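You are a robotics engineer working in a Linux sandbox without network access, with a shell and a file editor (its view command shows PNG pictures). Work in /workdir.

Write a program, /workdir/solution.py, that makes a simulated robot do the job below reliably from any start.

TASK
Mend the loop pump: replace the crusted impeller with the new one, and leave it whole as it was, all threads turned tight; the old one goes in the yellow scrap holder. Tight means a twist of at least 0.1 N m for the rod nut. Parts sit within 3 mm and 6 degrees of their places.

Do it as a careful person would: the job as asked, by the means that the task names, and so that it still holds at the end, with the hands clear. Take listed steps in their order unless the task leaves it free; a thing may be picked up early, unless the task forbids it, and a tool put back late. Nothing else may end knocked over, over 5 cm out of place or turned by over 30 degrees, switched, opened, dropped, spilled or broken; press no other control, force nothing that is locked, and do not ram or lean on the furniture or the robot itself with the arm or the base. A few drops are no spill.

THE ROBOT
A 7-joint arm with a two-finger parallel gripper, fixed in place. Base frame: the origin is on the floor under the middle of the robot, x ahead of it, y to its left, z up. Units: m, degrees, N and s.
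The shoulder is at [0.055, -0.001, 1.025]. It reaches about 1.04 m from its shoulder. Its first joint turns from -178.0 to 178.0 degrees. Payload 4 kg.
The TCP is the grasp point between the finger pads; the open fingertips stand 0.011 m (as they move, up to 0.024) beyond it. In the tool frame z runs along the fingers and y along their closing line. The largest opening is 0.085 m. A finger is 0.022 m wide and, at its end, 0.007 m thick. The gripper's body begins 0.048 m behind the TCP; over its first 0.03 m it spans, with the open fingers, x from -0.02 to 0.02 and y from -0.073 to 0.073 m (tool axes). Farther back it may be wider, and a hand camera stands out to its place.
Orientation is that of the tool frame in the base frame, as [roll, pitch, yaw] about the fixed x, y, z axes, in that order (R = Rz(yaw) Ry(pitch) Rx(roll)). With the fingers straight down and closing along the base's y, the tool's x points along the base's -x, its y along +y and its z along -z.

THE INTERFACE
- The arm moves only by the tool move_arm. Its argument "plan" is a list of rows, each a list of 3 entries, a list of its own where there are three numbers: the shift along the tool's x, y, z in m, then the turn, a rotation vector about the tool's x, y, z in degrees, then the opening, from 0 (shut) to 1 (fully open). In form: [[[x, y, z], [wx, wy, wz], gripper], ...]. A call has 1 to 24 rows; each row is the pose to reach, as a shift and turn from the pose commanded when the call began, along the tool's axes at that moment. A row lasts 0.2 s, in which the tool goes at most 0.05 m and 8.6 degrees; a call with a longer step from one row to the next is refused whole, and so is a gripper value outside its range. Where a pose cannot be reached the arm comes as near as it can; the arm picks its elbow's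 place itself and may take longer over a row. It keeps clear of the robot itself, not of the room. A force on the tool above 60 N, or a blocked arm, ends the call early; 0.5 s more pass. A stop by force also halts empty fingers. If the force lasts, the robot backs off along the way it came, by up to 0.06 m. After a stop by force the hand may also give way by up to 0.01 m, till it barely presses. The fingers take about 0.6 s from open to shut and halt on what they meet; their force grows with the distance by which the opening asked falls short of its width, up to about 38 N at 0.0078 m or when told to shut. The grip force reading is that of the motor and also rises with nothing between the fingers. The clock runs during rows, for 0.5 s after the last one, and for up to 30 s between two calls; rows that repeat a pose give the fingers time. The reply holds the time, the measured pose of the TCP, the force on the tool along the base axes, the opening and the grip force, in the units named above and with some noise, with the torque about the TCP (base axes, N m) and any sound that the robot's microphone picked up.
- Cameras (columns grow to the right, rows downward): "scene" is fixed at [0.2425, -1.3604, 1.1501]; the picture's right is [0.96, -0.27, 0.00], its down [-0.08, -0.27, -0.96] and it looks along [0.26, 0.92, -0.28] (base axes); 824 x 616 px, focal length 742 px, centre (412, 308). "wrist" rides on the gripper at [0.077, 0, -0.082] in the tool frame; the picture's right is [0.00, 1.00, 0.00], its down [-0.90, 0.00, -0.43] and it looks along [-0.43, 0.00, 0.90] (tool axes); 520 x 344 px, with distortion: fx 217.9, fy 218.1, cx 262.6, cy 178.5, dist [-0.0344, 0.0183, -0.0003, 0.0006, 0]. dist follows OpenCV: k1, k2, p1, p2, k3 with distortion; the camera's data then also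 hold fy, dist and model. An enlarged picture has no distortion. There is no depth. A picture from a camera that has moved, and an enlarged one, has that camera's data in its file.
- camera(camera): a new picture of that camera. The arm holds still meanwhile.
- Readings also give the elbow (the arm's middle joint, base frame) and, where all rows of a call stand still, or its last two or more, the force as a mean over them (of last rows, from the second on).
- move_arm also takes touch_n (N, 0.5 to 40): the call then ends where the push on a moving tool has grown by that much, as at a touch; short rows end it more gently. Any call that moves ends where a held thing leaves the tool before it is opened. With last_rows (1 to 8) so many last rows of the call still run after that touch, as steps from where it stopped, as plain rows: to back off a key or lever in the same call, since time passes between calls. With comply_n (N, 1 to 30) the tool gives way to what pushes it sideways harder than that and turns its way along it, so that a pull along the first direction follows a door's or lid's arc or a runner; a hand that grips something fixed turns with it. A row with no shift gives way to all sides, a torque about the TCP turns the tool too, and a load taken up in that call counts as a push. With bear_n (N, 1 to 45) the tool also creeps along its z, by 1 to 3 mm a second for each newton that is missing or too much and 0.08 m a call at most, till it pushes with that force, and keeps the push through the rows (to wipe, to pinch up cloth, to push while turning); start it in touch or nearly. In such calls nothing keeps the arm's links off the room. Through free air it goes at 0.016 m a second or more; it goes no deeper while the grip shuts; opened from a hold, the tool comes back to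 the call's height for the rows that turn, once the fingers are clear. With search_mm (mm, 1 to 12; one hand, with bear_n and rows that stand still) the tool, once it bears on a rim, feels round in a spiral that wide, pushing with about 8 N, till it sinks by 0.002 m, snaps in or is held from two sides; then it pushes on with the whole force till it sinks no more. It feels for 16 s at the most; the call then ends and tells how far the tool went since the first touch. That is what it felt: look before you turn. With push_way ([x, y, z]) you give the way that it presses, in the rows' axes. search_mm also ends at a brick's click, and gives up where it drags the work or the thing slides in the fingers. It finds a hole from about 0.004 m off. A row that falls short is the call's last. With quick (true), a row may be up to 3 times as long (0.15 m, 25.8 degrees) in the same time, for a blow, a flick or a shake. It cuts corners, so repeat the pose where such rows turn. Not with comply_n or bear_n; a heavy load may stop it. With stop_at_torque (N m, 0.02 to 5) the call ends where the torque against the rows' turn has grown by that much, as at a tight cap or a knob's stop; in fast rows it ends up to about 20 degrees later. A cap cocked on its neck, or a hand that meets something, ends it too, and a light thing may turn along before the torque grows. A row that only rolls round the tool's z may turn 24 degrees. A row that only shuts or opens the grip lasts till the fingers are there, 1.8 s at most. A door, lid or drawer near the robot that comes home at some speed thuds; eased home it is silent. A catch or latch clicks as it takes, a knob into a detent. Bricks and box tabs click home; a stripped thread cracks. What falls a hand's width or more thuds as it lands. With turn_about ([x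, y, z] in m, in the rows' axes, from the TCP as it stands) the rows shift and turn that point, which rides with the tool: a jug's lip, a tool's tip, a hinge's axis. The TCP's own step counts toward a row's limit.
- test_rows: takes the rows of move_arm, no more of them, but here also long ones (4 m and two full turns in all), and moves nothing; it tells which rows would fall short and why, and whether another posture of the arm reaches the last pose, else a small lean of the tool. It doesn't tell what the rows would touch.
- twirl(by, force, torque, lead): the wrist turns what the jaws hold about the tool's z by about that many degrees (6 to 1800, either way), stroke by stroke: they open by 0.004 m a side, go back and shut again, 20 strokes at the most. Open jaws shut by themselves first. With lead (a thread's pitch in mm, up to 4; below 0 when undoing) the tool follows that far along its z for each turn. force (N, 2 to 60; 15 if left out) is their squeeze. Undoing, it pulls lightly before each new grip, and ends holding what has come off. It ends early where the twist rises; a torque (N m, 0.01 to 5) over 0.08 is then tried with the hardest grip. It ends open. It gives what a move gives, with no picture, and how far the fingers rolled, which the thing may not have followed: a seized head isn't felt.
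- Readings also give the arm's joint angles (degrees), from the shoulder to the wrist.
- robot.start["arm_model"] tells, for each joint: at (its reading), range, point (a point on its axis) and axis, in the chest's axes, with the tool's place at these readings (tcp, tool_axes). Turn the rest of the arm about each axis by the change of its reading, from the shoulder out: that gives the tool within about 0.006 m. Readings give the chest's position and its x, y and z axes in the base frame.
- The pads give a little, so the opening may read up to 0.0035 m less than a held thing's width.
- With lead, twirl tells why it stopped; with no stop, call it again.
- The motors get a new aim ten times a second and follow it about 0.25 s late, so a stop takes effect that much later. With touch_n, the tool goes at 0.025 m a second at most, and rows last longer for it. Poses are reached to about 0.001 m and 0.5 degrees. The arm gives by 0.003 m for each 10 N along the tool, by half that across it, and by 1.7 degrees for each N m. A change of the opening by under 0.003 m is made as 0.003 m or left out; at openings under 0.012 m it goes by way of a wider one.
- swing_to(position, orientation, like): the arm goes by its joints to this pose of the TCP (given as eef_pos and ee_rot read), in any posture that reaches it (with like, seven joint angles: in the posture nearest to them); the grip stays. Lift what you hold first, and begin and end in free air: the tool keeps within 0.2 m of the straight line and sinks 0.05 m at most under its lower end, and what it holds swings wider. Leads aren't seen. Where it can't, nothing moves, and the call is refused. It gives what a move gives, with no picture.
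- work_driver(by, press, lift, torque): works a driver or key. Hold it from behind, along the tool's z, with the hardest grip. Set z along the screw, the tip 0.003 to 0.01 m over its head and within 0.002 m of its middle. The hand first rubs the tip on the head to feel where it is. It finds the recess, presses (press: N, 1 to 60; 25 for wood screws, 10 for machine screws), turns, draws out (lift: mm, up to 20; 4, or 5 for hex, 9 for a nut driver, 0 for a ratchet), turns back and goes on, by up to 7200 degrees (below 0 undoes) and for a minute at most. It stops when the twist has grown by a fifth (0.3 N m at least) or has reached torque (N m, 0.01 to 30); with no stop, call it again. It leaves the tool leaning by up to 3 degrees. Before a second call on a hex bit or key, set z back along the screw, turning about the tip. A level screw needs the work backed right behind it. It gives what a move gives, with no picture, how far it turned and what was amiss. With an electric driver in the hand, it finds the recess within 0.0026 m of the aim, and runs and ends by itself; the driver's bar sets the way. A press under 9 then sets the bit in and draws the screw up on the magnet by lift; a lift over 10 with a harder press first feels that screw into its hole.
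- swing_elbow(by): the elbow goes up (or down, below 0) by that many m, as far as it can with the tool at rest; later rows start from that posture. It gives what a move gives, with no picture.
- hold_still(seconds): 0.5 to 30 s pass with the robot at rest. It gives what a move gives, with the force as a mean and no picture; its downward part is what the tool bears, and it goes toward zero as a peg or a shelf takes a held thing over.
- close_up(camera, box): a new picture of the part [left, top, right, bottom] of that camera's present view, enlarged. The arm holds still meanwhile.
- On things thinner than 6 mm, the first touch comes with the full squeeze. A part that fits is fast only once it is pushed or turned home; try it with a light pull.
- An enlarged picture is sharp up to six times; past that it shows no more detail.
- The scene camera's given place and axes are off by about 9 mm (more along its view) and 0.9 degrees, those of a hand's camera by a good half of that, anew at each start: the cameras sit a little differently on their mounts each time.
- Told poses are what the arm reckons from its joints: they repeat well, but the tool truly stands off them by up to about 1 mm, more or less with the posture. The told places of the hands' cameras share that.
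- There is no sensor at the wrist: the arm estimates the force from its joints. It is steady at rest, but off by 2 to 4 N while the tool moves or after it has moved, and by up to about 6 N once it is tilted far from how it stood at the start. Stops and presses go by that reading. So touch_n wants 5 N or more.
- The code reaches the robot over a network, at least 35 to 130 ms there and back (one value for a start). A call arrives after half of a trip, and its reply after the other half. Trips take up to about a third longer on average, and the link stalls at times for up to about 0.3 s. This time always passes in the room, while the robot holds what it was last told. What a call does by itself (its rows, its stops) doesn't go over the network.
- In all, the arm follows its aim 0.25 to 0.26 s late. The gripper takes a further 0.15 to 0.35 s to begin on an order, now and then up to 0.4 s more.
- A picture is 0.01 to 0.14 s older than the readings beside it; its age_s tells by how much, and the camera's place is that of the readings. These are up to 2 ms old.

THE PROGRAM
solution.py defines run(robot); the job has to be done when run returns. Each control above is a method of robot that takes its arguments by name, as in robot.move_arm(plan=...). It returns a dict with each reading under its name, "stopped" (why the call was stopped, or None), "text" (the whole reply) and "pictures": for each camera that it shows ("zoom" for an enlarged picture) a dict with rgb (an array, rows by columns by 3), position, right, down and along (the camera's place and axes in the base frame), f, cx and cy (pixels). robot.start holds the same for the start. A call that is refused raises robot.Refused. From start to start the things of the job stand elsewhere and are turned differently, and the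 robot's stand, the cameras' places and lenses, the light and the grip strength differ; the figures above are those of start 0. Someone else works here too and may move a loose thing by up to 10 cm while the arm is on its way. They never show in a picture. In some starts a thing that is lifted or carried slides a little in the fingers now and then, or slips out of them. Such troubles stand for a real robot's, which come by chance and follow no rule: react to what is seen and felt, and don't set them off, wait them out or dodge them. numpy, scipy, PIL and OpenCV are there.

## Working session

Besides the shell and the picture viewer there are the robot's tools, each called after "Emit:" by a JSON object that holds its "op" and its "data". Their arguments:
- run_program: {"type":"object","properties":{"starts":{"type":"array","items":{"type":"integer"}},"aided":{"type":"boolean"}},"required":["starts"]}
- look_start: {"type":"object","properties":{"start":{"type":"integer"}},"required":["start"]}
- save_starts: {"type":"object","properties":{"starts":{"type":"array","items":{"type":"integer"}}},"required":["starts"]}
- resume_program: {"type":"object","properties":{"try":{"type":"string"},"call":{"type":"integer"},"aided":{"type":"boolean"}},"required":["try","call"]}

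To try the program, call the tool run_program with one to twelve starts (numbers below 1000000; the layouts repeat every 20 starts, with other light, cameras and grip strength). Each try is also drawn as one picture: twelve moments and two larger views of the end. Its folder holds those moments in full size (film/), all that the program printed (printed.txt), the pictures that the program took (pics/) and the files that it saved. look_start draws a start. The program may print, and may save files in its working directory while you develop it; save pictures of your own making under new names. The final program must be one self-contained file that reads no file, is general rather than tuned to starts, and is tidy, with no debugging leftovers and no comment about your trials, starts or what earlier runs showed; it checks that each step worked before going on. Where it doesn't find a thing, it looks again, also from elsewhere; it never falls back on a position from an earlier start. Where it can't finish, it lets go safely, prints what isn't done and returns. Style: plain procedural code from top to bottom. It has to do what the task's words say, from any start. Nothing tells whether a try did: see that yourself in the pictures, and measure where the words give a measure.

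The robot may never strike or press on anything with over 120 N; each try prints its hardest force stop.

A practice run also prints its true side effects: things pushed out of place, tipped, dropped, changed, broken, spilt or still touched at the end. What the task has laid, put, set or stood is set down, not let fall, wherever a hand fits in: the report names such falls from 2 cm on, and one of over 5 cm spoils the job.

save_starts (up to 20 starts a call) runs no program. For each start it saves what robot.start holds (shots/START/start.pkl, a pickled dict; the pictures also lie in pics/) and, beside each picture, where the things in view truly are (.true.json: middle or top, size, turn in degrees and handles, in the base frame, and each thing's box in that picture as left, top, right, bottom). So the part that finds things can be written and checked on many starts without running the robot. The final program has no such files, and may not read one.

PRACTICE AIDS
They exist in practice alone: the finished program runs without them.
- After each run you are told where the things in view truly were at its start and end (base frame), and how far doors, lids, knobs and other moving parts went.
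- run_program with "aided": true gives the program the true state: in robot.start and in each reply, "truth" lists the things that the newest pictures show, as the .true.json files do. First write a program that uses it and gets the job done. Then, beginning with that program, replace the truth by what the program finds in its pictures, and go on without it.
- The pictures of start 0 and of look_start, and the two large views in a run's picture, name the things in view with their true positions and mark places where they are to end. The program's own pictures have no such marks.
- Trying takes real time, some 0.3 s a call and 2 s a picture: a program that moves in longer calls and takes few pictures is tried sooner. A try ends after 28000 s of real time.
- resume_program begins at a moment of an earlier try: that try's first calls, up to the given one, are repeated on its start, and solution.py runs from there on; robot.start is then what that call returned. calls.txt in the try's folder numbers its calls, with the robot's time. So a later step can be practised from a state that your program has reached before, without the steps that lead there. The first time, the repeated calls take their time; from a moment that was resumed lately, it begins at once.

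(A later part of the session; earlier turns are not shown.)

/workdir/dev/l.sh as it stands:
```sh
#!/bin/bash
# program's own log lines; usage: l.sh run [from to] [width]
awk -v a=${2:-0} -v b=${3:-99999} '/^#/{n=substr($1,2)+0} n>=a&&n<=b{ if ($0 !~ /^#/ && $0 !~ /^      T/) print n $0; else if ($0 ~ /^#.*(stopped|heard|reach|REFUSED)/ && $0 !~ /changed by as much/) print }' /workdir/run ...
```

Emit:
{"op": "run_program", "data": {"starts": [37,38,39,41,44,45,46,48,49,52,53,56]}}

```text
start 37: the program ran to its end; ended at 1483 s after 719 calls; force stops 0; side effects: none; picture: runs/030_start37/film.png
truly, at the start (base frame, m): loop pump middle [0.368, -0.515, 0.823], turned -40.0 degrees; new impeller middle [0.464, -0.701, 0.754], turned -116.0 degrees; pump cover middle [0.369, -0.513, 0.811], turned -40.0 degrees; reservoir tube middle [0.369, -0.513, 0.856], turned -40.0 degrees; reservoir top middle [0.376, -0.505, 0.897], turned -40.0 degrees; rod nut middle [0.395, -0.482, 0.907], turned -40.0 degrees; rod nut middle [0.33, -0.506, 0.907], turned -40.0 degrees; rod nut middle [0.383, -0.55, 0.907], turned -40.0 degrees; yellow scrap holder top [0.635, -0.18, 0.744], turned -90.0 degrees; drip towel middle [0.42, -0.127, 0.76], its own corners [[0.361, -0.099, 0.741], [0.394, -0.213, 0.741], [0.463, -0.221, 0.741], [0.516, -0.012, 0.742]], 29% lying open
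truly, at the end (base frame, m): loop pump middle [0.368, -0.515, 0.823], turned -40.0 degrees; new impeller middle [0.589, -0.42, 0.75], turned -119.0 degrees; pump cover middle [0.37, -0.513, 0.811], turned -40.0 degrees; reservoir tube middle [0.37, -0.513, 0.856], turned -40.0 degrees; reservoir top middle [0.376, -0.505, 0.897], turned -40.0 degrees; rod nut middle [0.389, -0.137, 0.753], turned 84.0 degrees; rod nut middle [0.33, -0.505, 0.907], turned -40.0 degrees; rod nut middle [0.383, -0.55, 0.907], turned -40.0 degrees; yellow scrap holder top [0.635, -0.18, 0.744], turned -90.0 degrees; drip towel middle [0.417, -0.109, 0.758], its own corners [[0.36, -0.075, 0.741], [0.365, -0.2, 0.741], [0.454, -0.22, 0.741], [0.525, -0.008, 0.742]], 31% lying open
Stopped: eight tries at it came to nothing. Not done: take off the rod nut; take off the rod nut; take off the rod nut; take off the reservoir top; take off the reservoir tube; take off the pump cover; take off the crusted impeller; fit the new impeller; fit the pump cover; fit the reservoir tube; fit the reservoir top; run down the rod nut; run down the rod nut; run down the rod nut; tighten the rod nut; tighten the rod nut; tighten the rod nut; look the pump over in its place

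start 38: the program ran to its end; ended at 1661 s after 894 calls; force stops 0; side effects: none; picture: runs/030_start38/film.png
truly, at the start (base frame, m): loop pump middle [0.403, -0.365, 0.823], turned -88.0 degrees; new impeller middle [0.553, -0.688, 0.754], turned -100.0 degrees; pump cover middle [0.405, -0.364, 0.811], turned -88.0 degrees; reservoir tube middle [0.405, -0.364, 0.856], turned -88.0 degrees; reservoir top middle [0.415, -0.364, 0.897], turned -88.0 degrees; rod nut middle [0.445, -0.363, 0.907], turned -88.0 degrees; rod nut middle [0.384, -0.331, 0.907], turned -88.0 degrees; rod nut middle [0.387, -0.4, 0.907], turned -88.0 degrees; yellow scrap holder top [0.685, -0.13, 0.744], turned -90.0 degrees
truly, at the end (base frame, m): loop pump middle [0.403, -0.364, 0.823], turned -88.0 degrees; pump cover middle [0.406, -0.363, 0.811], turned -91.0 degrees; reservoir tube middle [0.406, -0.363, 0.856], turned -179.0 degrees; reservoir top middle [0.416, -0.363, 0.897], turned -88.0 degrees; rod nut middle [0.446, -0.363, 0.907], turned -136.0 degrees; rod nut middle [0.384, -0.33, 0.907], turned -91.0 degrees; rod nut middle [0.387, -0.399, 0.907], turned -99.0 degrees; crusted impeller middle [0.686, -0.132, 0.754], turned -89.0 degrees; yellow scrap holder top [0.685, -0.13, 0.744], turned -90.0 degrees; drip towel middle [0.47, -0.077, 0.76], its own corners [[0.411, -0.049, 0.741], [0.444, -0.163, 0.741], [0.513, -0.171, 0.741], [0.566, 0.038, 0.742]], 29% lying open
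The new impeller is in, the pump is whole and tight, and the old impeller is in the scrap holder.

start 39: the program ran to its end; ended at 1401 s after 689 calls; force stops 0; side effects: none; picture: runs/030_start39/film.png
truly, at the start (base frame, m): loop pump middle [0.527, -0.498, 0.823], turned -77.0 degrees; new impeller middle [0.452, -0.697, 0.754], turned -64.0 degrees; pump cover middle [0.53, -0.498, 0.811], turned -77.0 degrees; reservoir tube middle [0.53, -0.498, 0.856], turned -77.0 degrees; reservoir top middle [0.539, -0.495, 0.897], turned -77.0 degrees; rod nut middle [0.569, -0.489, 0.907], turned -77.0 degrees; rod nut middle [0.502, -0.468, 0.907], turned -77.0 degrees; rod nut middle [0.518, -0.536, 0.907], turned -77.0 degrees; yellow scrap holder top [0.585, -0.18, 0.744], turned -90.0 degrees; drip towel middle [0.37, -0.127, 0.76], its own corners [[0.311, -0.099, 0.741], [0.344, -0.213, 0.741], [0.413, -0.221, 0.741], [0.466, -0.012, 0.742]], 29% lying open
truly, at the end (base frame, m): loop pump middle [0.526, -0.496, 0.823], turned -77.0 degrees; pump cover middle [0.529, -0.495, 0.811], turned -77.0 degrees; reservoir tube middle [0.529, -0.495, 0.856], turned -78.0 degrees; reservoir top middle [0.539, -0.493, 0.897], turned -77.0 degrees; rod nut middle [0.568, -0.487, 0.907], turned -79.0 degrees; rod nut middle [0.502, -0.466, 0.907], turned -42.0 degrees; rod nut middle [0.517, -0.534, 0.907], turned -54.0 degrees; crusted impeller middle [0.583, -0.184, 0.754], turned -89.0 degrees; yellow scrap holder top [0.585, -0.18, 0.744], turned -90.0 degrees; leaflet middle [0.801, -0.474, 0.873], turned -105.0 degrees; blue spares tray middle [0.476, -0.705, 0.746], turned -64.0 degrees
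The new impeller is in, the pump is whole and tight, and the old impeller is in the scrap holder.

start 41: the program ran to its end; ended at 1292 s after 667 calls; force stops 0; side effects: none; picture: runs/030_start41/film.png
truly, at the start (base frame, m): loop pump middle [0.417, -0.364, 0.823], turned -98.0 degrees; new impeller middle [0.577, -0.665, 0.754], turned -98.0 degrees; pump cover middle [0.42, -0.364, 0.811], turned -98.0 degrees; reservoir tube middle [0.42, -0.364, 0.856], turned -98.0 degrees; reservoir top middle [0.43, -0.365, 0.897], turned -98.0 degrees; rod nut middle [0.46, -0.369, 0.907], turned -98.0 degrees; rod nut middle [0.405, -0.327, 0.907], turned -98.0 degrees; rod nut middle [0.395, -0.396, 0.907], turned -98.0 degrees; yellow scrap holder top [0.685, -0.13, 0.744], turned -90.0 degrees; drip towel middle [0.47, -0.077, 0.76], its own corners [[0.411, -0.049, 0.741], [0.444, -0.163, 0.741], [0.513, -0.171, 0.741], [0.566, 0.038, 0.742]], 29% lying open
truly, at the end (base frame, m): loop pump middle [0.417, -0.364, 0.823], turned -98.0 degrees; pump cover middle [0.419, -0.364, 0.811], turned -98.0 degrees; reservoir tube middle [0.419, -0.364, 0.856], turned -98.0 degrees; reservoir top middle [0.429, -0.366, 0.897], turned -98.0 degrees; rod nut middle [0.459, -0.369, 0.907], turned -70.0 degrees; rod nut middle [0.404, -0.327, 0.907], turned -88.0 degrees; rod nut middle [0.395, -0.396, 0.907], turned -146.0 degrees; crusted impeller middle [0.686, -0.135, 0.754], turned -90.0 degrees; yellow scrap holder top [0.685, -0.13, 0.744], turned -90.0 degrees; drip towel middle [0.47, -0.077, 0.76], its own corners [[0.411, -0.049, 0.741], [0.444, -0.163, 0.741], [0.513, -0.171, 0.741], [0.566, 0.038, 0.742]], 29% lying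 open; leaflet middle [0.803, -0.469, 0.873], turned -95.0 degrees
The new impeller is in, the pump is whole and tight, and the old impeller is in the scrap holder.

start 44: the program ran to its end; ended at 1335 s after 684 calls; force stops 0; side effects: none; picture: runs/030_start44/film.png
truly, at the start (base frame, m): loop pump middle [0.496, -0.425, 0.823], turned -66.0 degrees; new impeller middle [0.427, -0.674, 0.754], turned -82.0 degrees; pump cover middle [0.499, -0.424, 0.811], turned -66.0 degrees; reservoir tube middle [0.499, -0.424, 0.856], turned -66.0 degrees; reservoir top middle [0.508, -0.42, 0.897], turned -66.0 degrees; rod nut middle [0.535, -0.408, 0.907], turned -66.0 degrees; rod nut middle [0.466, -0.4, 0.907], turned -66.0 degrees; rod nut middle [0.494, -0.463, 0.907], turned -66.0 degrees; yellow scrap holder top [0.635, -0.13, 0.744], turned -90.0 degrees
truly, at the end (base frame, m): loop pump middle [0.496, -0.425, 0.823], turned -66.0 degrees; pump cover middle [0.499, -0.424, 0.811], turned -66.0 degrees; reservoir tube middle [0.499, -0.424, 0.856], turned -64.0 degrees; reservoir top middle [0.508, -0.42, 0.897], turned -66.0 degrees; rod nut middle [0.535, -0.408, 0.907], turned -90.0 degrees; rod nut middle [0.466, -0.4, 0.907], turned -93.0 degrees; rod nut middle [0.494, -0.463, 0.907], turned -96.0 degrees; crusted impeller middle [0.634, -0.133, 0.754], turned -89.0 degrees; yellow scrap holder top [0.635, -0.13, 0.744], turned -90.0 degrees; blue spares tray middle [0.447, -0.69, 0.746], turned -82.0 degrees; leaflet middle [0.868, -0.347, 0.873], turned -87.0 degrees
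The new impeller is in, the pump is whole and tight, and the old impeller is in the scrap holder.

start 45: the program ran to its end; ended at 1350 s after 712 calls; force stops 0; side effects: none; picture: runs/030_start45/film.png
truly, at the start (base frame, m): loop pump middle [0.504, -0.505, 0.823], turned -54.0 degrees; new impeller middle [0.531, -0.697, 0.754], turned -105.0 degrees; pump cover middle [0.507, -0.504, 0.811], turned -54.0 degrees; reservoir tube middle [0.507, -0.504, 0.856], turned -54.0 degrees; reservoir top middle [0.515, -0.498, 0.897], turned -54.0 degrees; rod nut middle [0.539, -0.48, 0.907], turned -54.0 degrees; rod nut middle [0.47, -0.487, 0.907], turned -54.0 degrees; rod nut middle [0.511, -0.543, 0.907], turned -54.0 degrees; yellow scrap holder top [0.735, -0.18, 0.744], turned -90.0 degrees; drip towel middle [0.52, -0.127, 0.76], its own corners [[0.461, -0.099, 0.741], [0.494, -0.213, 0.741], [0.563, -0.22, 0.741], [0.616, -0.012, 0.742]], 29% lying open
truly, at the end (base frame, m): loop pump middle [0.504, -0.504, 0.823], turned -55.0 degrees; pump cover middle [0.507, -0.502, 0.811], turned -54.0 degrees; reservoir tube middle [0.507, -0.502, 0.856], turned -54.0 degrees; reservoir top middle [0.515, -0.497, 0.897], turned -55.0 degrees; rod nut middle [0.539, -0.479, 0.907], turned -39.0 degrees; rod nut middle [0.47, -0.486, 0.907], turned -99.0 degrees; rod nut middle [0.51, -0.542, 0.907], turned -50.0 degrees; crusted impeller middle [0.734, -0.181, 0.754], turned -89.0 degrees; yellow scrap holder top [0.735, -0.18, 0.744], turned -90.0 degrees; blue spares tray middle [0.543, -0.719, 0.746], turned -105.0 degrees; leaflet middle [0.818, -0.535, 0.873], turned -102.0 degrees
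The new impeller is in, the pump is whole and tight, and the old impeller is in the scrap holder.

start 46: the program ran to its end; ended at 1292 s after 666 calls; force stops 0; side effects: none; picture: runs/030_start46/film.png
truly, at the start (base frame, m): loop pump middle [0.381, -0.351, 0.823], turned -17.0 degrees; new impeller middle [0.533, -0.678, 0.754], turned -120.0 degrees; pump cover middle [0.382, -0.348, 0.811], turned -17.0 degrees; reservoir tube middle [0.382, -0.348, 0.856], turned -17.0 degrees; reservoir top middle [0.385, -0.339, 0.897], turned -17.0 degrees; rod nut middle [0.393, -0.31, 0.907], turned -17.0 degrees; rod nut middle [0.343, -0.357, 0.907], turned -17.0 degrees; rod nut middle [0.409, -0.377, 0.907], turned -17.0 degrees; yellow scrap holder top [0.635, -0.13, 0.744], turned -90.0 degrees; drip towel middle [0.42, -0.077, 0.76], its own corners [[0.361, -0.049, 0.741], [0.394, -0.163, 0.741], [0.463, -0.171, 0.741], [0.516, 0.038, 0.742]], 29% lying open
truly, at the end (base frame, m): loop pump middle [0.382, -0.351, 0.823], turned -17.0 degrees; pump cover middle [0.382, -0.349, 0.811], turned -16.0 degrees; reservoir tube middle [0.382, -0.349, 0.856], turned -16.0 degrees; reservoir top middle [0.385, -0.339, 0.897], turned -17.0 degrees; rod nut middle [0.394, -0.31, 0.907], turned 3.0 degrees; rod nut middle [0.343, -0.357, 0.907], turned -7.0 degrees; rod nut middle [0.41, -0.378, 0.907], turned -4.0 degrees; crusted impeller middle [0.634, -0.135, 0.754], turned -60.0 degrees; drip towel middle [0.42, -0.077, 0.76], its own corners [[0.361, -0.049, 0.741], [0.394, -0.163, 0.741], [0.463, -0.171, 0.741], [0.516, 0.038, 0.742]], 29% lying open
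The new impeller is in, the pump is whole and tight, and the old impeller is in the scrap holder.

start 48: the program ran to its end; ended at 1349 s after 691 calls; force stops 0; side effects: none; picture: runs/030_start48/film.png
truly, at the start (base frame, m): loop pump middle [0.444, -0.55, 0.823], turned -62.0 degrees; new impeller middle [0.535, -0.755, 0.754], turned -90.0 degrees; pump cover middle [0.446, -0.549, 0.811], turned -62.0 degrees; reservoir tube middle [0.446, -0.549, 0.856], turned -62.0 degrees; reservoir top middle [0.455, -0.544, 0.897], turned -62.0 degrees; rod nut middle [0.481, -0.53, 0.907], turned -62.0 degrees; rod nut middle [0.412, -0.528, 0.907], turned -62.0 degrees; rod nut middle [0.445, -0.589, 0.907], turned -62.0 degrees; yellow scrap holder top [0.685, -0.23, 0.744], turned -90.0 degrees; drip towel middle [0.47, -0.177, 0.76], its own corners [[0.411, -0.149, 0.741], [0.444, -0.263, 0.741], [0.513, -0.271, 0.741], [0.566, -0.062, 0.742]], 29% lying open
truly, at the end (base frame, m): loop pump middle [0.442, -0.549, 0.823], turned -62.0 degrees; pump cover middle [0.445, -0.548, 0.811], turned -62.0 degrees; reservoir tube middle [0.445, -0.548, 0.856], turned -62.0 degrees; reservoir top middle [0.454, -0.544, 0.897], turned -62.0 degrees; rod nut middle [0.48, -0.529, 0.907], turned -38.0 degrees; rod nut middle [0.411, -0.527, 0.907], turned -100.0 degrees; rod nut middle [0.444, -0.588, 0.907], turned -59.0 degrees; crusted impeller middle [0.683, -0.233, 0.754], turned -89.0 degrees; yellow scrap holder top [0.685, -0.23, 0.744], turned -90.0 degrees; blue spares tray middle [0.553, -0.773, 0.746], turned -90.0 degrees
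The new impeller is in, the pump is whole and tight, and the old impeller is in the scrap holder.

start 49: the program ran to its end; ended at 1370 s after 708 calls; force stops 0; side effects: none; picture: runs/030_start49/film.png
truly, at the start (base frame, m): loop pump middle [0.515, -0.451, 0.823], turned -61.0 degrees; new impeller middle [0.532, -0.799, 0.754], turned -60.0 degrees; pump cover middle [0.518, -0.45, 0.811], turned -61.0 degrees; reservoir tube middle [0.518, -0.45, 0.856], turned -61.0 degrees; reservoir top middle [0.526, -0.445, 0.897], turned -61.0 degrees; rod nut middle [0.552, -0.43, 0.907], turned -61.0 degrees; rod nut middle [0.483, -0.429, 0.907], turned -61.0 degrees; rod nut middle [0.517, -0.49, 0.907], turned -61.0 degrees; yellow scrap holder top [0.635, -0.23, 0.744], turned -90.0 degrees
truly, at the end (base frame, m): loop pump middle [0.514, -0.45, 0.823], turned -61.0 degrees; pump cover middle [0.517, -0.45, 0.811], turned -54.0 degrees; reservoir tube middle [0.516, -0.45, 0.856], turned -60.0 degrees; reservoir top middle [0.525, -0.445, 0.897], turned -61.0 degrees; rod nut middle [0.551, -0.429, 0.907], turned -90.0 degrees; rod nut middle [0.482, -0.428, 0.907], turned -84.0 degrees; rod nut middle [0.516, -0.489, 0.907], turned -53.0 degrees; crusted impeller middle [0.634, -0.235, 0.754], turned -89.0 degrees; yellow scrap holder top [0.635, -0.23, 0.744], turned -90.0 degrees; leaflet middle [0.815, -0.444, 0.873], turned -99.0 degrees; drip towel middle [0.42, -0.177, 0.76], its own corners [[0.361, -0.149, 0.741], [0.394, -0.263, 0.741], [0.463, -0.271, 0.741], [0.516, -0.062, 0.742]], 29% lying open
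The new impeller is in, the pump is whole and tight, and the old impeller is in the scrap holder.

start 52: the program ran to its end; ended at 1235 s after 663 calls; force stops 0; side effects: none; picture: runs/030_start52/film.png
truly, at the start (base frame, m): loop pump middle [0.314, -0.456, 0.823], turned -112.0 degrees; new impeller middle [0.376, -0.742, 0.754], turned -89.0 degrees; pump cover middle [0.316, -0.457, 0.811], turned -112.0 degrees; reservoir tube middle [0.316, -0.457, 0.856], turned -112.0 degrees; reservoir top middle [0.325, -0.461, 0.897], turned -112.0 degrees; rod nut middle [0.353, -0.472, 0.907], turned -112.0 degrees; rod nut middle [0.311, -0.418, 0.907], turned -112.0 degrees; rod nut middle [0.285, -0.482, 0.907], turned -112.0 degrees; yellow scrap holder top [0.585, -0.23, 0.744], turned -90.0 degrees
truly, at the end (base frame, m): loop pump middle [0.314, -0.456, 0.823], turned -111.0 degrees; pump cover middle [0.316, -0.458, 0.811], turned -111.0 degrees; reservoir tube middle [0.316, -0.457, 0.856], turned -111.0 degrees; reservoir top middle [0.326, -0.461, 0.897], turned -112.0 degrees; rod nut middle [0.353, -0.472, 0.907], turned -106.0 degrees; rod nut middle [0.31, -0.418, 0.907], turned -108.0 degrees; rod nut middle [0.285, -0.482, 0.907], turned -159.0 degrees; crusted impeller middle [0.584, -0.231, 0.754], turned -86.0 degrees; yellow scrap holder top [0.585, -0.23, 0.744], turned -90.0 degrees; drip towel middle [0.37, -0.177, 0.76], its own corners [[0.311, -0.149, 0.741], [0.344, -0.263, 0.741], [0.413, -0.271, 0.741], [0.466, -0.062, 0.742]], 29% lying open; blue spares tray middle [0.395, -0.76, 0.746], turned -89.0 degrees; leaflet middle [0.702, -0.516, 0.873], turned -106.0 degrees
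The new impeller is in, the pump is whole and tight, and the old impeller is in the scrap holder.

start 53: the program ran to its end; ended at 1277 s after 658 calls; force stops 0; side effects: none; picture: runs/030_start53/film.png
truly, at the start (base frame, m): loop pump middle [0.433, -0.376, 0.823], turned -167.0 degrees; new impeller middle [0.456, -0.673, 0.754], turned -126.0 degrees; pump cover middle [0.433, -0.379, 0.811], turned -167.0 degrees; reservoir tube middle [0.433, -0.379, 0.856], turned -167.0 degrees; reservoir top middle [0.435, -0.388, 0.897], turned -167.0 degrees; rod nut middle [0.443, -0.418, 0.907], turned -167.0 degrees; rod nut middle [0.462, -0.351, 0.907], turned -167.0 degrees; rod nut middle [0.395, -0.367, 0.907], turned -167.0 degrees; yellow scrap holder top [0.585, -0.13, 0.744], turned -90.0 degrees
truly, at the end (base frame, m): loop pump middle [0.433, -0.375, 0.823], turned -167.0 degrees; pump cover middle [0.433, -0.377, 0.811], turned -167.0 degrees; reservoir tube middle [0.434, -0.378, 0.856], turned -172.0 degrees; reservoir top middle [0.435, -0.387, 0.897], turned -167.0 degrees; rod nut middle [0.442, -0.417, 0.907], turned -139.0 degrees; rod nut middle [0.462, -0.351, 0.907], turned -157.0 degrees; rod nut middle [0.395, -0.367, 0.907], turned -140.0 degrees; crusted impeller middle [0.583, -0.131, 0.754], turned -93.0 degrees; yellow scrap holder top [0.585, -0.13, 0.744], turned -90.0 degrees; leaflet middle [0.712, -0.335, 0.873], turned -103.0 degrees; drip towel middle [0.37, -0.077, 0.76], its own corners [[0.311, -0.049, 0.741], [0.344, -0.163, 0.741], [0.413, -0.171, 0.741], [0.466, 0.038, 0.742]], 29% lying open; blue spares tray middle [0.46, -0.699, 0.746], turned -126.0 degrees
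The new impeller is in, the pump is whole and tight, and the old impeller is in the scrap holder.

start 56: the program ran to its end; ended at 2668 s after 1295 calls; force stops 0; side effects: none; picture: runs/030_start56/film.png
truly, at the start (base frame, m): loop pump middle [0.485, -0.451, 0.823], turned -37.0 degrees; new impeller middle [0.605, -0.702, 0.754], turned -115.0 degrees; pump cover middle [0.487, -0.449, 0.811], turned -37.0 degrees; reservoir tube middle [0.487, -0.449, 0.856], turned -37.0 degrees; reservoir top middle [0.493, -0.441, 0.897], turned -37.0 degrees; rod nut middle [0.511, -0.417, 0.907], turned -37.0 degrees; rod nut middle [0.447, -0.444, 0.907], turned -37.0 degrees; rod nut middle [0.502, -0.486, 0.907], turned -37.0 degrees; yellow scrap holder top [0.735, -0.18, 0.744], turned -90.0 degrees; drip towel middle [0.52, -0.127, 0.76], its own corners [[0.461, -0.099, 0.741], [0.494, -0.213, 0.741], [0.563, -0.22, 0.741], [0.616, -0.012, 0.742]], 29% lying open
truly, at the end (base frame, m): loop pump middle [0.485, -0.452, 0.823], turned -37.0 degrees; pump cover middle [0.488, -0.45, 0.811], turned -36.0 degrees; reservoir tube middle [0.489, -0.36, 0.783], turned -24.0 degrees; reservoir top middle [0.635, -0.362, 0.752], turned -37.0 degrees; rod nut middle [0.669, -0.279, 0.748], turned -55.0 degrees; rod nut middle [0.54, -0.28, 0.748], turned -22.0 degrees; rod nut middle [0.389, -0.52, 0.748], turned 15.0 degrees; crusted impeller middle [0.736, -0.182, 0.754], turned -86.0 degrees; yellow scrap holder top [0.735, -0.18, 0.744], turned -90.0 degrees; drip towel middle [0.52, -0.127, 0.76], its own corners [[0.461, -0.099, 0.741], [0.494, -0.213, 0.741], [0.563, -0.22, 0.741], [0.616, -0.012, 0.742]], 29% lying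 open
Stopped: eight tries at it came to nothing. Not done: fit the reservoir tube; fit the reservoir top; run down the rod nut; run down the rod nut; run down the rod nut; tighten the rod nut; tighten the rod nut; tighten the rod nut; look the pump over in its place
```

```bash
cd /workdir; for f in runs/030*/log.txt; do awk -v f=$f '/STEP/{s=$2" "$3" "$4} /^#.*move_/{p=c; c=$4" "$5" "$6} /left the tool/{match($0,/row [0-9]+/); print substr(f,10,7), s, $1, p, "->", c, substr($0,RSTART,RLENGTH)}' $f; done; grep -c 'VIA HOME' runs/030*/log.txt | grep -v ':0'; for r in 37 38 56; do echo == $r; bash dev/l.sh 030_start$r 0 9999 125 | awk '/left the tool/{k++} k' | grep -v '^[0-9]* \(pump\|nut\|pull\|tips\|in hand\|twirl\)' | awk '!/seek/ || $NF+0>0.33' | head -12; done
```

```text
start37 remove ['rod nut'] #126 0.3968 -0.4815 0.9581 -> 0.4396 -0.32 0.9584 row 9
start38 remove ['reservoir tube'] #291 0.4052 -0.3621 0.9965 -> 0.4591 -0.4879 0.9962 row 7
start38 install ['reservoir tube'] #490 0.4491 -0.5479 0.8249 -> 0.4492 -0.548 0.9881 row 5
start38 install ['reservoir top'] #593 0.56 -0.36 0.7792 -> 0.5601 -0.3601 0.7947 row 2
start49 bring_near ['new impeller'] #54 0.2999 -0.6301 0.967 -> 0.2999 -0.6313 0.8232 row 5
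start56 install ['reservoir tube'] #380 0.4778 -0.3092 0.8262 -> 0.4777 -0.3091 0.9715 row 5
runs/030_start37/log.txt:4
== 37
== 38
== 56
```

View /workdir/runs/030_start56/film.png

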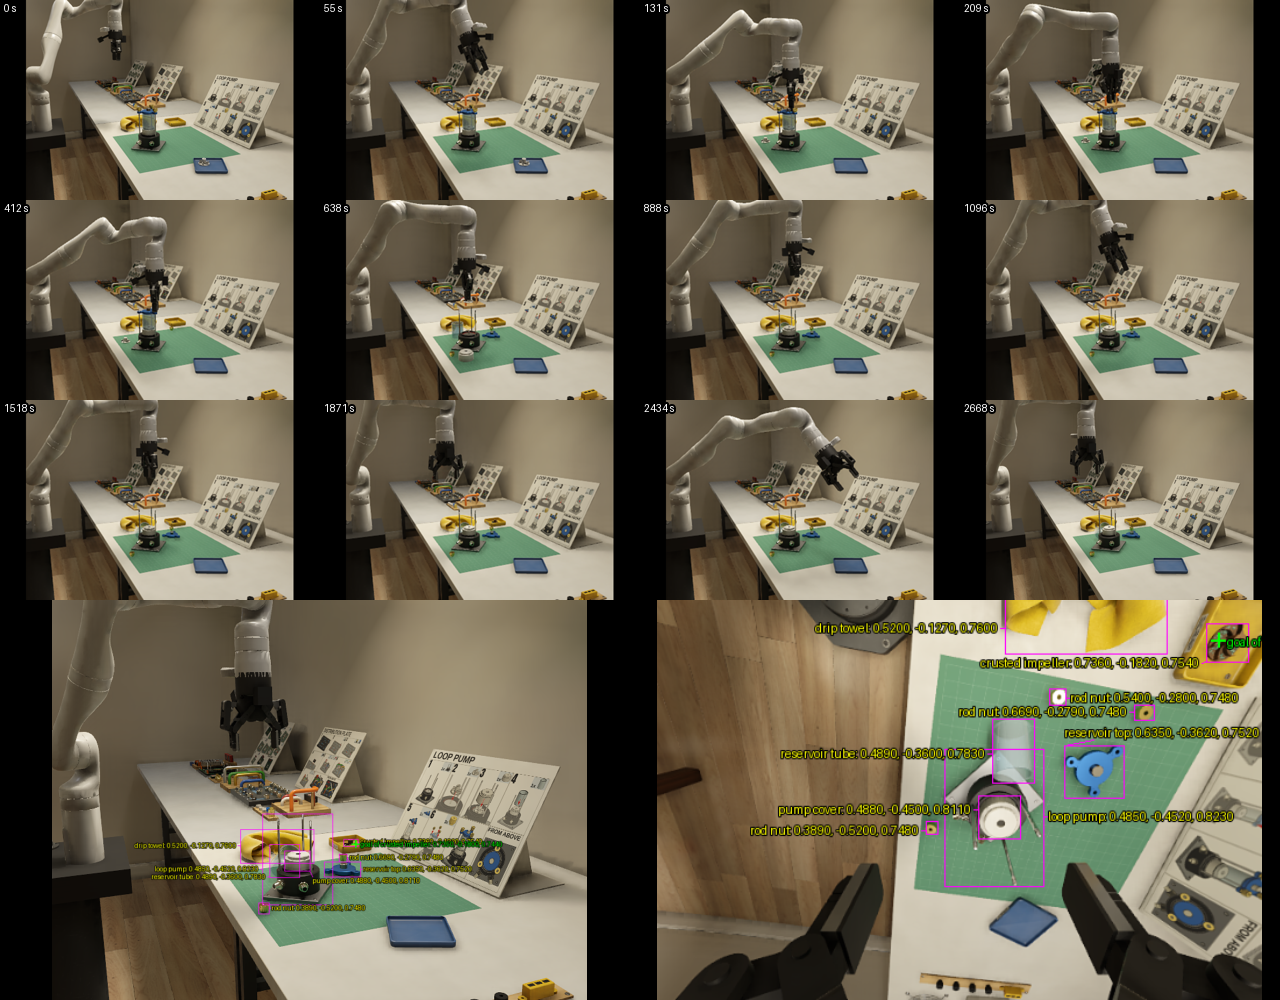

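```bash
cd /workdir; wc -l src/*.py; cat src/a.py src/b.py
```

```text
  173 src/a.py
  255 src/b.py
  185 src/c.py
  404 src/d.py
  585 src/e.py
 1602 total
"""Replace the crusted impeller of the loop pump and put the pump together again.

Poses are 4 x 4 frames in the base frame; a part's frame has its origin in the middle of its foot.
Lengths are in m and angles in degrees, save in the tables of shapes, which are in mm.
"""
import contextlib
import itertools
import math
from types import SimpleNamespace

import cv2
import numpy as np
from scipy.spatial.transform import Rotation

MM = 0.001
UP = np.array([0.0, 0.0, 1.0])
BENCH_HEIGHT = 0.74
SHOULDER = np.array([0.06, 0.0, 1.025])
UPPER_ARM, FOREARM, WRIST_REACH = 0.421, 0.314, 0.718
WRIST_TO_TCP = 0.309
FULL_GAP = 0.085
STRIDE = 0.04
ROOM = 0.011
ENOUGH_ROOM = 0.007
PITCH = 0.8 * MM
ROD_CIRCLE = 0.04
ROD_TIP = 0.167

arm = SimpleNamespace()
eye = SimpleNamespace()
bench = SimpleNamespace()
pump = SimpleNamespace()


class Stuck(Exception):
    """The job cannot go on."""


    """The part was missed or got away, so the step has to begin anew."""


# ---- geometry --------------------------------------------------------------------------------------------------------

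def wrap(angle, period=360.0):
    return (angle + period / 2) % period - period / 2


def heading(angle):
    return np.array([math.cos(math.radians(angle)), math.sin(math.radians(angle)), 0.0])


def azimuth(point):
    return math.degrees(math.atan2(point[1] - SHOULDER[1], point[0] - SHOULDER[0]))


def apart(a, b):
    """Distance between two points as seen from above."""
    return math.hypot(a[0] - b[0], a[1] - b[1])


def frame(shift=(0, 0, 0), turn=(0, 0, 0)):
    pose = np.eye(4)
    pose[:3, :3] = Rotation.from_rotvec(np.array(turn, float), degrees=True).as_matrix()
    pose[:3, 3] = shift
    return pose


def upright(point, yaw=0.0):
    return frame(point, yaw * UP)


def origin(pose):
    return pose[:3, 3].copy()


def turn_of(pose):
    return Rotation.from_matrix(pose[:3, :3]).as_rotvec(degrees=True)


def tilt_of(pose):
    return math.degrees(math.acos(np.clip(pose[2, 2], -1, 1)))


def yaw_of(pose):
    return math.degrees(math.atan2(pose[1, 0], pose[0, 0]))


def facing(pose):
    """The way that a part, upright or tipped about its level y axis, has its x axis or its tip."""
    return math.degrees(math.atan2(-pose[0, 1], pose[1, 1]))


def angle_between(a, b):
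    return np.linalg.norm(turn_of(inverse(a) @ b))


def inverse(pose):
    return np.linalg.inv(pose)


def carried(pose, points):
    return np.asarray(points, float) @ pose[:3, :3].T + pose[:3, 3]


def raised(pose, by):
    return frame(by * UP) @ pose


def pointing(point, yaw, lean=(0.0, 0.0)):
    """The tool's frame with the fingers down, then leaned about its own x and y."""
    return upright(point, yaw) @ frame(turn=(180, 0, 0)) @ frame(turn=(lean[0], lean[1], 0))


def yaw_and_lean(tool):
    _, _, z, w = Rotation.from_matrix((frame(turn=(180, 0, 0)) @ tool)[:3, :3]).as_quat()
    yaw = wrap(-2 * math.degrees(math.atan2(z, w)))
    return yaw, turn_of(inverse(pointing((0, 0, 0), yaw)) @ tool)[:2]


# ---- shapes ----------------------------------------------------------------------------------------------------------

def shape(rings=(), walls=(), bars=(), opaque=True):
    """Edges of a part: rings (r, z, x, y), round walls (r, z0, z1, x, y) and straight bars (from, to)."""
    points, tangents = [], []
    for r, z, x, y in ((*ring, 0, 0)[:4] for ring in rings):
        a = np.linspace(0, 2 * np.pi, int(np.clip(4 * r, 14, 72)), endpoint=False)
        points.append(np.stack([x + r * np.cos(a), y + r * np.sin(a), z + 0 * a], 1))
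        tangents.append(np.stack([-np.sin(a), np.cos(a), 0 * a], 1))
    for a, b in np.array(bars, float):
        length = np.linalg.norm(b - a)
        points.append(np.linspace(a, b, min(int(length), 20)))
        tangents.append(np.tile((b - a) / length, (len(points[-1]), 1)))
    walls = np.array([(*wall, 0, 0)[:5] for wall in walls], float).reshape(-1, 5) * MM
    return SimpleNamespace(points=np.concatenate(points) * MM, tangents=np.concatenate(tangents), walls=walls,
                           solids=walls if opaque else walls[:0])


def joined(*placed):
    """One shape out of several (shape, shift) pairs."""
    def moved(walls, shift):
        return walls + [0, shift[2], shift[2], shift[0], shift[1]]
    return SimpleNamespace(points=np.concatenate([s.points + shift for s, shift in placed]),
                           tangents=np.concatenate([s.tangents for s, _ in placed]),
                           walls=np.concatenate([moved(s.walls, shift) for s, shift in placed]),
                           solids=np.concatenate([moved(s.solids, shift) for s, shift in placed]))


RODS = [tuple(ROD_CIRCLE / MM * heading(120 * k)[:2]) for k in range(3)]
CORNERS = [(1, 1), (-1, 1), (-1, -1), (1, -1)]
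TIPS = shape(rings=[(1.6, 167, *rod) for rod in RODS], walls=[(2.45, 146, 166.3, *rod) for rod in RODS])
BODY = shape(rings=[(46, 52), (44, 54), (34, 60.5)] + [(3.5, 9, 50.8 * x, 50.8 * y) for x, y in CORNERS]
             + [(1.6, 167, *rod) for rod in RODS],
             walls=[(46, 8, 52), (34, 54, 55)] + [(2.45, 54, 166.3, *rod) for rod in RODS],
             bars=[((59.5 * x, 57 * y, 8), (59.5 * x, -57 * y, 8)) for x, y in CORNERS[:2]]
             + [((57 * x, 59.5 * y, 8), (-57 * x, 59.5 * y, 8)) for x, y in CORNERS[1:3]])
FLOOR = shape(rings=[(23.6, 55), (27.6, 55.5)])
IMPELLER = shape(rings=[(20, 0), (20, 3), (6.9, 20), (2.45, 20)], walls=[(20, 0, 3), (7, 9, 20)])
COVER = shape(rings=[(29, 0), (29, 26), (22, 33), (5.8, 33)], walls=[(29, 0, 26), (23.4, 26, 31.5)])
TUBE = shape(rings=[(27.9, 69.6), (24, 69.6)], walls=[(27.9, 0, 69.6)], opaque=False)
TOP = shape(rings=[(29, 13), (28, 14), (8, 25), (9, 24)] + [(r, 14, *rod) for rod in RODS for r in (8.5, 2.8)],
            walls=[(29, 6, 13), (9, 14, 24)] + [(8.5, 6, 14, *rod) for rod in RODS])
NUT = shape(rings=[(9.6, 16), (3.2, 16), (10, 5.5)], walls=[(10, 5.5, 15.6)])

# The same parts with the edges that show only when they have fallen over.
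LOOSE_IMPELLER = shape(rings=[(20, 0), (20, 3), (6.9, 20), (2.45, 20), (3.3, 0)], walls=[(20, 0, 3), (7, 9, 20)])
LOOSE_COVER = shape(rings=[(29, 0), (24, 0), (29, 26), (22, 33), (5.8, 33)], walls=[(29, 0, 26), (23.4, 26, 31.5)])
LOOSE_TUBE = shape(rings=[(27.9, 0), (27.9, 69.6)], walls=[(27.9, z, z + 23.2) for z in (0, 23.2, 46.4)], opaque=False)
UNDER_TOP = shape(rings=[(29, 6), (23.3, 0)] + [(r, 6, *rod) for rod in RODS for r in (8.5, 4.2)], walls=[(23.3, 0, 6)])
LOOSE_TOP = joined((TOP, np.zeros(3)), (UNDER_TOP, np.zeros(3)))
LOOSE_NUT = shape(rings=[(9.6, 16), (3.2, 16), (10, 5.5), (6.1, 0), (3.2, 0)], walls=[(10, 5.5, 15.6), (6.1, 0, 5.5)],
                  bars=[(10 * heading(angle) + 7 * UP, 10 * heading(angle) + 14.5 * UP) for angle in range(0, 360, 30)])


# ---- pictures --------------------------------------------------------------------------------------------------------

def camera_frame(picture):
    u, _, vt = np.linalg.svd(np.array([picture['right'], picture['down'], picture['along']], float).T)
    pose = frame(picture['position'])
    pose[:3, :3] = u @ vt
    return pose


def shot_of(picture):
    """A picture with its camera's data and a mask of what is free to be looked at."""
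    rgb = np.ascontiguousarray(picture['rgb'], np.uint8)
    shot = SimpleNamespace(told=camera_frame(picture), f=picture['f'], centre=np.array([picture['cx'], picture['cy']]),
                           rgb=rgb, smooth=cv2.GaussianBlur(rgb.astype(np.float32), (0, 0), 0.8),
                           free=np.zeros(rgb.shape[:2], np.uint8))
    shot.free[4:-4, 4:-4] = 1
    return shot


def hand_shot(picture):
    """A picture from the hand camera, placed by the tool's own reading so that seeing and moving agree."""
    shot = shot_of(picture)
    shot.tool = shot.told @ inverse(eye.mount)
    shot.tool[:3, 3] = origin(arm.tool)
    shot.told = shot.tool @ eye.mount
    blank_fingers(shot, arm.gap)
    return shot


def viewpoint(shot):
    return shot.told @ eye.fix


def pixels(shot, points):
    """Where points, given in the camera's frame, lie in the picture."""
    return shot.centre + shot.f * points[..., :2] / np.maximum(points[..., 2:], MM)


def pixels_of(shot, points):
    return pixels(shot, carried(inverse(viewpoint(shot)), points))


def on_level(shot, pixel, z):
    """The point at height z that a pixel shows."""
    view = viewpoint(shot)
    ray = view[:3, :3] @ np.append((np.asarray(pixel) - shot.centre) / shot.f, 1)
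    return origin(view) + ray * (z - view[2, 3]) / min(ray[2], -0.05)


def sample(image, places):
    flat = places.reshape(len(places), -1, 2).astype(np.float32)
    values = cv2.remap(image, flat[..., 0], flat[..., 1], cv2.INTER_LINEAR)
    return values.reshape(places.shape[:-1] + image.shape[2:])


def blank(shot, points):
    hull = cv2.convexHull(np.clip(pixels_of(shot, points), -9000, 9000).astype(np.int32))
    cv2.fillConvexPoly(shot.free, hull, 0)


def finger_tip(gap):
    """How far the fingertips stand beyond the TCP at this opening."""
    return math.sqrt(0.0571 ** 2 - (gap / 2 - 0.005) ** 2) - 0.0325


def blank_fingers(shot, gap):
    tip, inner = finger_tip(gap), gap / 2
    for side in (-1, 1):
        for xs, ys, zs in (((-0.011, 0.011), (inner, inner + 0.009), (tip - MM, tip - 0.04)),
                           ((-0.012, 0.012), (inner + 0.006, inner + 0.016), (tip - 0.018, tip - 0.05)),
                           ((-0.018, 0.018), (inner + 0.003, inner + 0.035), (tip - 0.04, -0.06))):
            blank(shot, carried(shot.tool, [(x, side * y, z) for x, y, z in itertools.product(xs, ys, zs)]))


def blank_part(shot, form, pose, margin=MM):
    for r, z0, z1, x, y in form.walls:
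        rim = [(x, y, z) + (r + margin) * heading(a) for a in range(0, 360, 15) for z in (z0, z1)]
        blank(shot, carried(pose, rim))


def colour_mask(rgb, colour):
    """The pixels of a colour (lowest hue, highest hue, least saturation), with the pale bench top taken as white."""
    image = cv2.GaussianBlur(rgb, (0, 0), 1.0).astype(np.float32)
    palest = image.min(2)
    low, high = np.percentile(palest, (65, 85))
    white = np.median(image[(low <= palest) & (palest <= high)], axis=0)
    hsv = cv2.cvtColor((image * white.min() / white).astype(np.uint8), cv2.COLOR_RGB2HSV)
    return cv2.inRange(hsv, (colour[0], colour[2], 25), (colour[1], 255, 255))


def patches(shot, mask, z):
    """Middle, sides and filled share of every patch of a mask, taken to lie at height z."""
    found = []
    for contour in cv2.findContours(mask, cv2.RETR_EXTERNAL, cv2.CHAIN_APPROX_SIMPLE)[0]:
        if cv2.contourArea(contour) > 60:
            border = np.array([on_level(shot, pixel, z)[:2] / MM for pixel in contour[:, 0]], np.float32)
            middle, sides, _ = cv2.minAreaRect(border)
            found.append(SimpleNamespace(middle=np.append(np.array(middle) * MM, z), sides=np.array(sides) * MM,
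                                         fill=cv2.contourArea(border) / max(sides[0] * sides[1], 1)))
    return found


# ---- matching shapes to pictures -------------------------------------------------------------------------------------

def hidden(lens, points, solids):
    """Which points lie behind one of the solid cylinders, seen from the lens."""
    ray = lens - points
    length = np.linalg.norm(ray, axis=1)
    ray = ray / length[:, None]
    rise = np.where(abs(ray[:, 2]) < 1e-6, 1e-6, ray[:, 2])
    flat = np.maximum((ray[:, :2] ** 2).sum(1), 1e-9)
    behind = np.zeros(len(points), bool)
    for r, z0, z1, x, y in solids:
        offset = points[:, :2] - (x, y)
        middle = -(offset * ray[:, :2]).sum(1) / flat
        half = middle ** 2 - ((offset ** 2).sum(1) - (r - 0.3 * MM) ** 2) / flat
        root = np.sqrt(np.maximum(half, 0))
        levels = np.sort([(z0 + 0.1 * MM - points[:, 2]) / rise, (z1 - 0.1 * MM - points[:, 2]) / rise], axis=0)
        enter = np.maximum(np.maximum(middle - root, levels[0]), 0)
        behind |= (half > 0) & (enter < np.minimum(np.minimum(middle + root, levels[1]), length))
    return behind


def outline(shot, form, relative):
    """The edge points of a shape that face the camera, with their pixels and normals in the picture."""
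    lens = origin(inverse(relative))
    points, tangents = [form.points], [form.tangents]
    for r, z0, z1, x, y in form.walls:
        distance = apart(lens, (x, y))
        if distance > 1.3 * r:
            towards = math.degrees(math.atan2(lens[1] - y, lens[0] - x))
            levels = np.arange(z0 + MM, z1, max(1.5 * MM, (z1 - z0) / 14))[:, None]
            for side in (-1, 1):
                flank = r * heading(towards + side * math.degrees(math.acos(r / distance)))
                points.append((x, y, 0) + flank + levels * UP)
                tangents.append(np.tile(UP, (len(levels), 1)))
    points, tangents = np.concatenate(points), np.concatenate(tangents)
    end_on = abs((tangents * (lens - points)).sum(1)) > 0.92 * np.linalg.norm(lens - points, axis=1)
    shown = ~hidden(lens, points, form.solids) & ~end_on
    points, tangents = points[shown], tangents[shown]
    places = pixels(shot, carried(relative, points))
    along = pixels(shot, carried(relative, points + 0.1 * MM * tangents)) - places
    along /= np.maximum(np.linalg.norm(along, axis=1, keepdims=True), 1e-9)
    return points, places, along[:, ::-1] * (1, -1)


def edge_field(shot, blur):
    """For each pixel the doubled angle of its edge, scaled by how clear that edge is, and whether it is free."""
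    image = cv2.GaussianBlur(shot.smooth, (0, 0), 0.5 * blur)
    gx, gy = (cv2.Sobel(image, -1, *order) / 8 for order in ((1, 0), (0, 1)))
    xx, yy, xy = (cv2.GaussianBlur((a * b).sum(2), (0, 0), 0.7 * blur) for a, b in ((gx, gx), (gy, gy), (gx, gy)))
    weight = shot.free / (xx + yy + (5.0 / blur) ** 2)
    return np.dstack([(xx - yy) * weight, 2 * xy * weight, shot.free]).astype(np.float32)


def agreement(field, places, normals):
    """How well edges run along an outline, from about 0 by chance to 1, for several layings of it."""
    values, (nx, ny) = sample(field, places), normals.T
    along = values[..., 0] * (nx ** 2 - ny ** 2) + values[..., 1] * 2 * nx * ny
    return along.sum(1) / np.maximum(values[..., 2].sum(1), 0.5 * len(normals))


def likeness(shot, form, pose):
    _, places, normals = outline(shot, form, inverse(viewpoint(shot)) @ pose)
    return float(agreement(edge_field(shot, 1.2), places[None], normals)[0])


def search(shots, form, poses, radius):
    """The laying of a shape that suits the pictures best, at any of these poses shifted sideways by up to radius."""
    cameras = [inverse(viewpoint(shot)) for shot in shots]
    scale = shots[0].f / (cameras[0] @ poses[0])[2, 3]
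    step = max(1.5 / scale, radius / 45 * len(poses) ** 0.25)
    fields = [edge_field(shot, max(1.2, step * scale)) for shot in shots]
    grid = np.arange(-math.floor(radius / step), math.floor(radius / step) + 1) * step
    shifts = np.array([(x, y, 0) for x in grid for y in grid if math.hypot(x, y) <= radius])
    best = (-np.inf, poses[0])
    for pose in poses:
        scores = 0
        for shot, to_camera, field in zip(shots, cameras, fields):
            points, _, normals = outline(shot, form, to_camera @ pose)
            places = pixels(shot, carried(to_camera @ pose, points)[None] + (shifts @ to_camera[:3, :3].T)[:, None])
            scores += agreement(field, places, normals)
        if scores.max() > best[0]:
            best = (scores.max(), frame(shifts[scores.argmax()]) @ pose)
    return best[1]


def edge_marks(shot, form, pose, reach):
    """For each point of the outline, the edge that the picture shows within reach pixels of it."""
    points, places, normals = outline(shot, form, inverse(viewpoint(shot)) @ pose)
    steps = np.arange(-reach - 1, reach + 1.01, 0.5)
    across = places[:, None] + steps[:, None] * normals[:, None]
    profile = sum(sample(shot.smooth, across + k * normals[:, None, ::-1] * (1, -1)) for k in (-1, 0, 1)) / 3
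    slope = np.linalg.norm(profile[:, 2:] - profile[:, :-2], axis=2)
    peaks = (slope[:, 1:-1] >= slope[:, :-2]) & (slope[:, 1:-1] > slope[:, 2:])
    merit = np.sqrt(slope[:, 1:-1]) * peaks * np.exp(-(steps[2:-2] / reach) ** 2)
    best, rows = merit.argmax(1) + 1, np.arange(len(points))
    before, peak, after = (slope[rows, best + k] for k in (-1, 0, 1))
    vertex = np.clip(0.5 * (before - after) / np.minimum(before - 2 * peak + after, -1e-6), -0.5, 0.5)
    places = places + (steps[1:-1][best] + 0.5 * vertex)[:, None] * normals
    weights = np.clip(peak / 12, 0, 1) ** 2 * (merit.max(1) > 0) * sample(shot.free, across).all(1)
    return SimpleNamespace(shot=shot, points=points, places=places, normals=normals, weights=weights)


def adjust(marks, relative, values, spread):
    """Robust least squares for the values, each expected near 0 within 1, that lay the outlines on their marks.

    relative(values, i) is the shape's pose in the camera's frame of the i-th picture.
    """
    def misfit(v):
        return np.concatenate([((pixels(m.shot, carried(relative(v, i), m.points)) - m.places) * m.normals).sum(1)
                               for i, m in enumerate(marks)])
    weights = np.concatenate([m.weights * min(2.0, 300 / max(m.weights.sum(), 1)) for m in marks])
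    unit = np.eye(len(values))
    for _ in range(4):
        errors = misfit(values)
        slopes = np.stack([(misfit(values + 0.01 * row) - errors) / 0.01 for row in unit], 1)
        weighted = slopes * (weights / (1 + (errors / spread) ** 2))[:, None]
        values = values - np.linalg.solve(weighted.T @ slopes + unit, weighted.T @ errors + values)
    return values


def refine(shot, form, pose, slack, level=None):
    """The pose that fits the picture best. slack: how far each shift (mm) and turn may be off, in the base's axes.

    With level, the edges near that height of the shape count most.
    """
    def varied(v):
        return frame(origin(pose) + v[:3] * slack[:3] * MM, v[3:] * slack[3:]) @ frame(-origin(pose)) @ pose
    to_camera, values = inverse(viewpoint(shot)), np.zeros(6)
    for reach in (6, 4, 3, 2, 2):
        marks = edge_marks(shot, form, varied(values), reach)
        if level is not None:
            marks.weights /= 1 + ((marks.points[:, 2] - level) / 0.04) ** 2
        values = adjust([marks], lambda v, _: to_camera @ varied(v), values, 0.3 * reach)
    return varied(values)


def solve_camera(views, form, guess):
    """Correct the hand camera's mounting from views of the pump, each a picture with the pose that fits it."""
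    marks = [edge_marks(shot, form, pose, 2) for shot, pose in views]

    def unpack(v):
        return frame(v[:3] * 6 * MM, v[3:6] * 0.7), guess @ frame(v[6:9] * (0.02, 0.02, 0.001), v[9] * 5 * UP)

    def relative(v, i):
        fix, pose = unpack(v)
        return inverse(views[i][0].told @ fix) @ frame(v[10 + 6 * i:13 + 6 * i] * 0.2 * MM) @ pose @ frame(
            0.16 * UP, v[13 + 6 * i:16 + 6 * i] * 0.1) @ frame(-0.16 * UP)
    values = np.zeros(10 + 6 * len(views))
    for spread in (30, 3, 0.6):
        values = adjust(marks, relative, values, spread)
    eye.fix, pump.pose = unpack(values)
```

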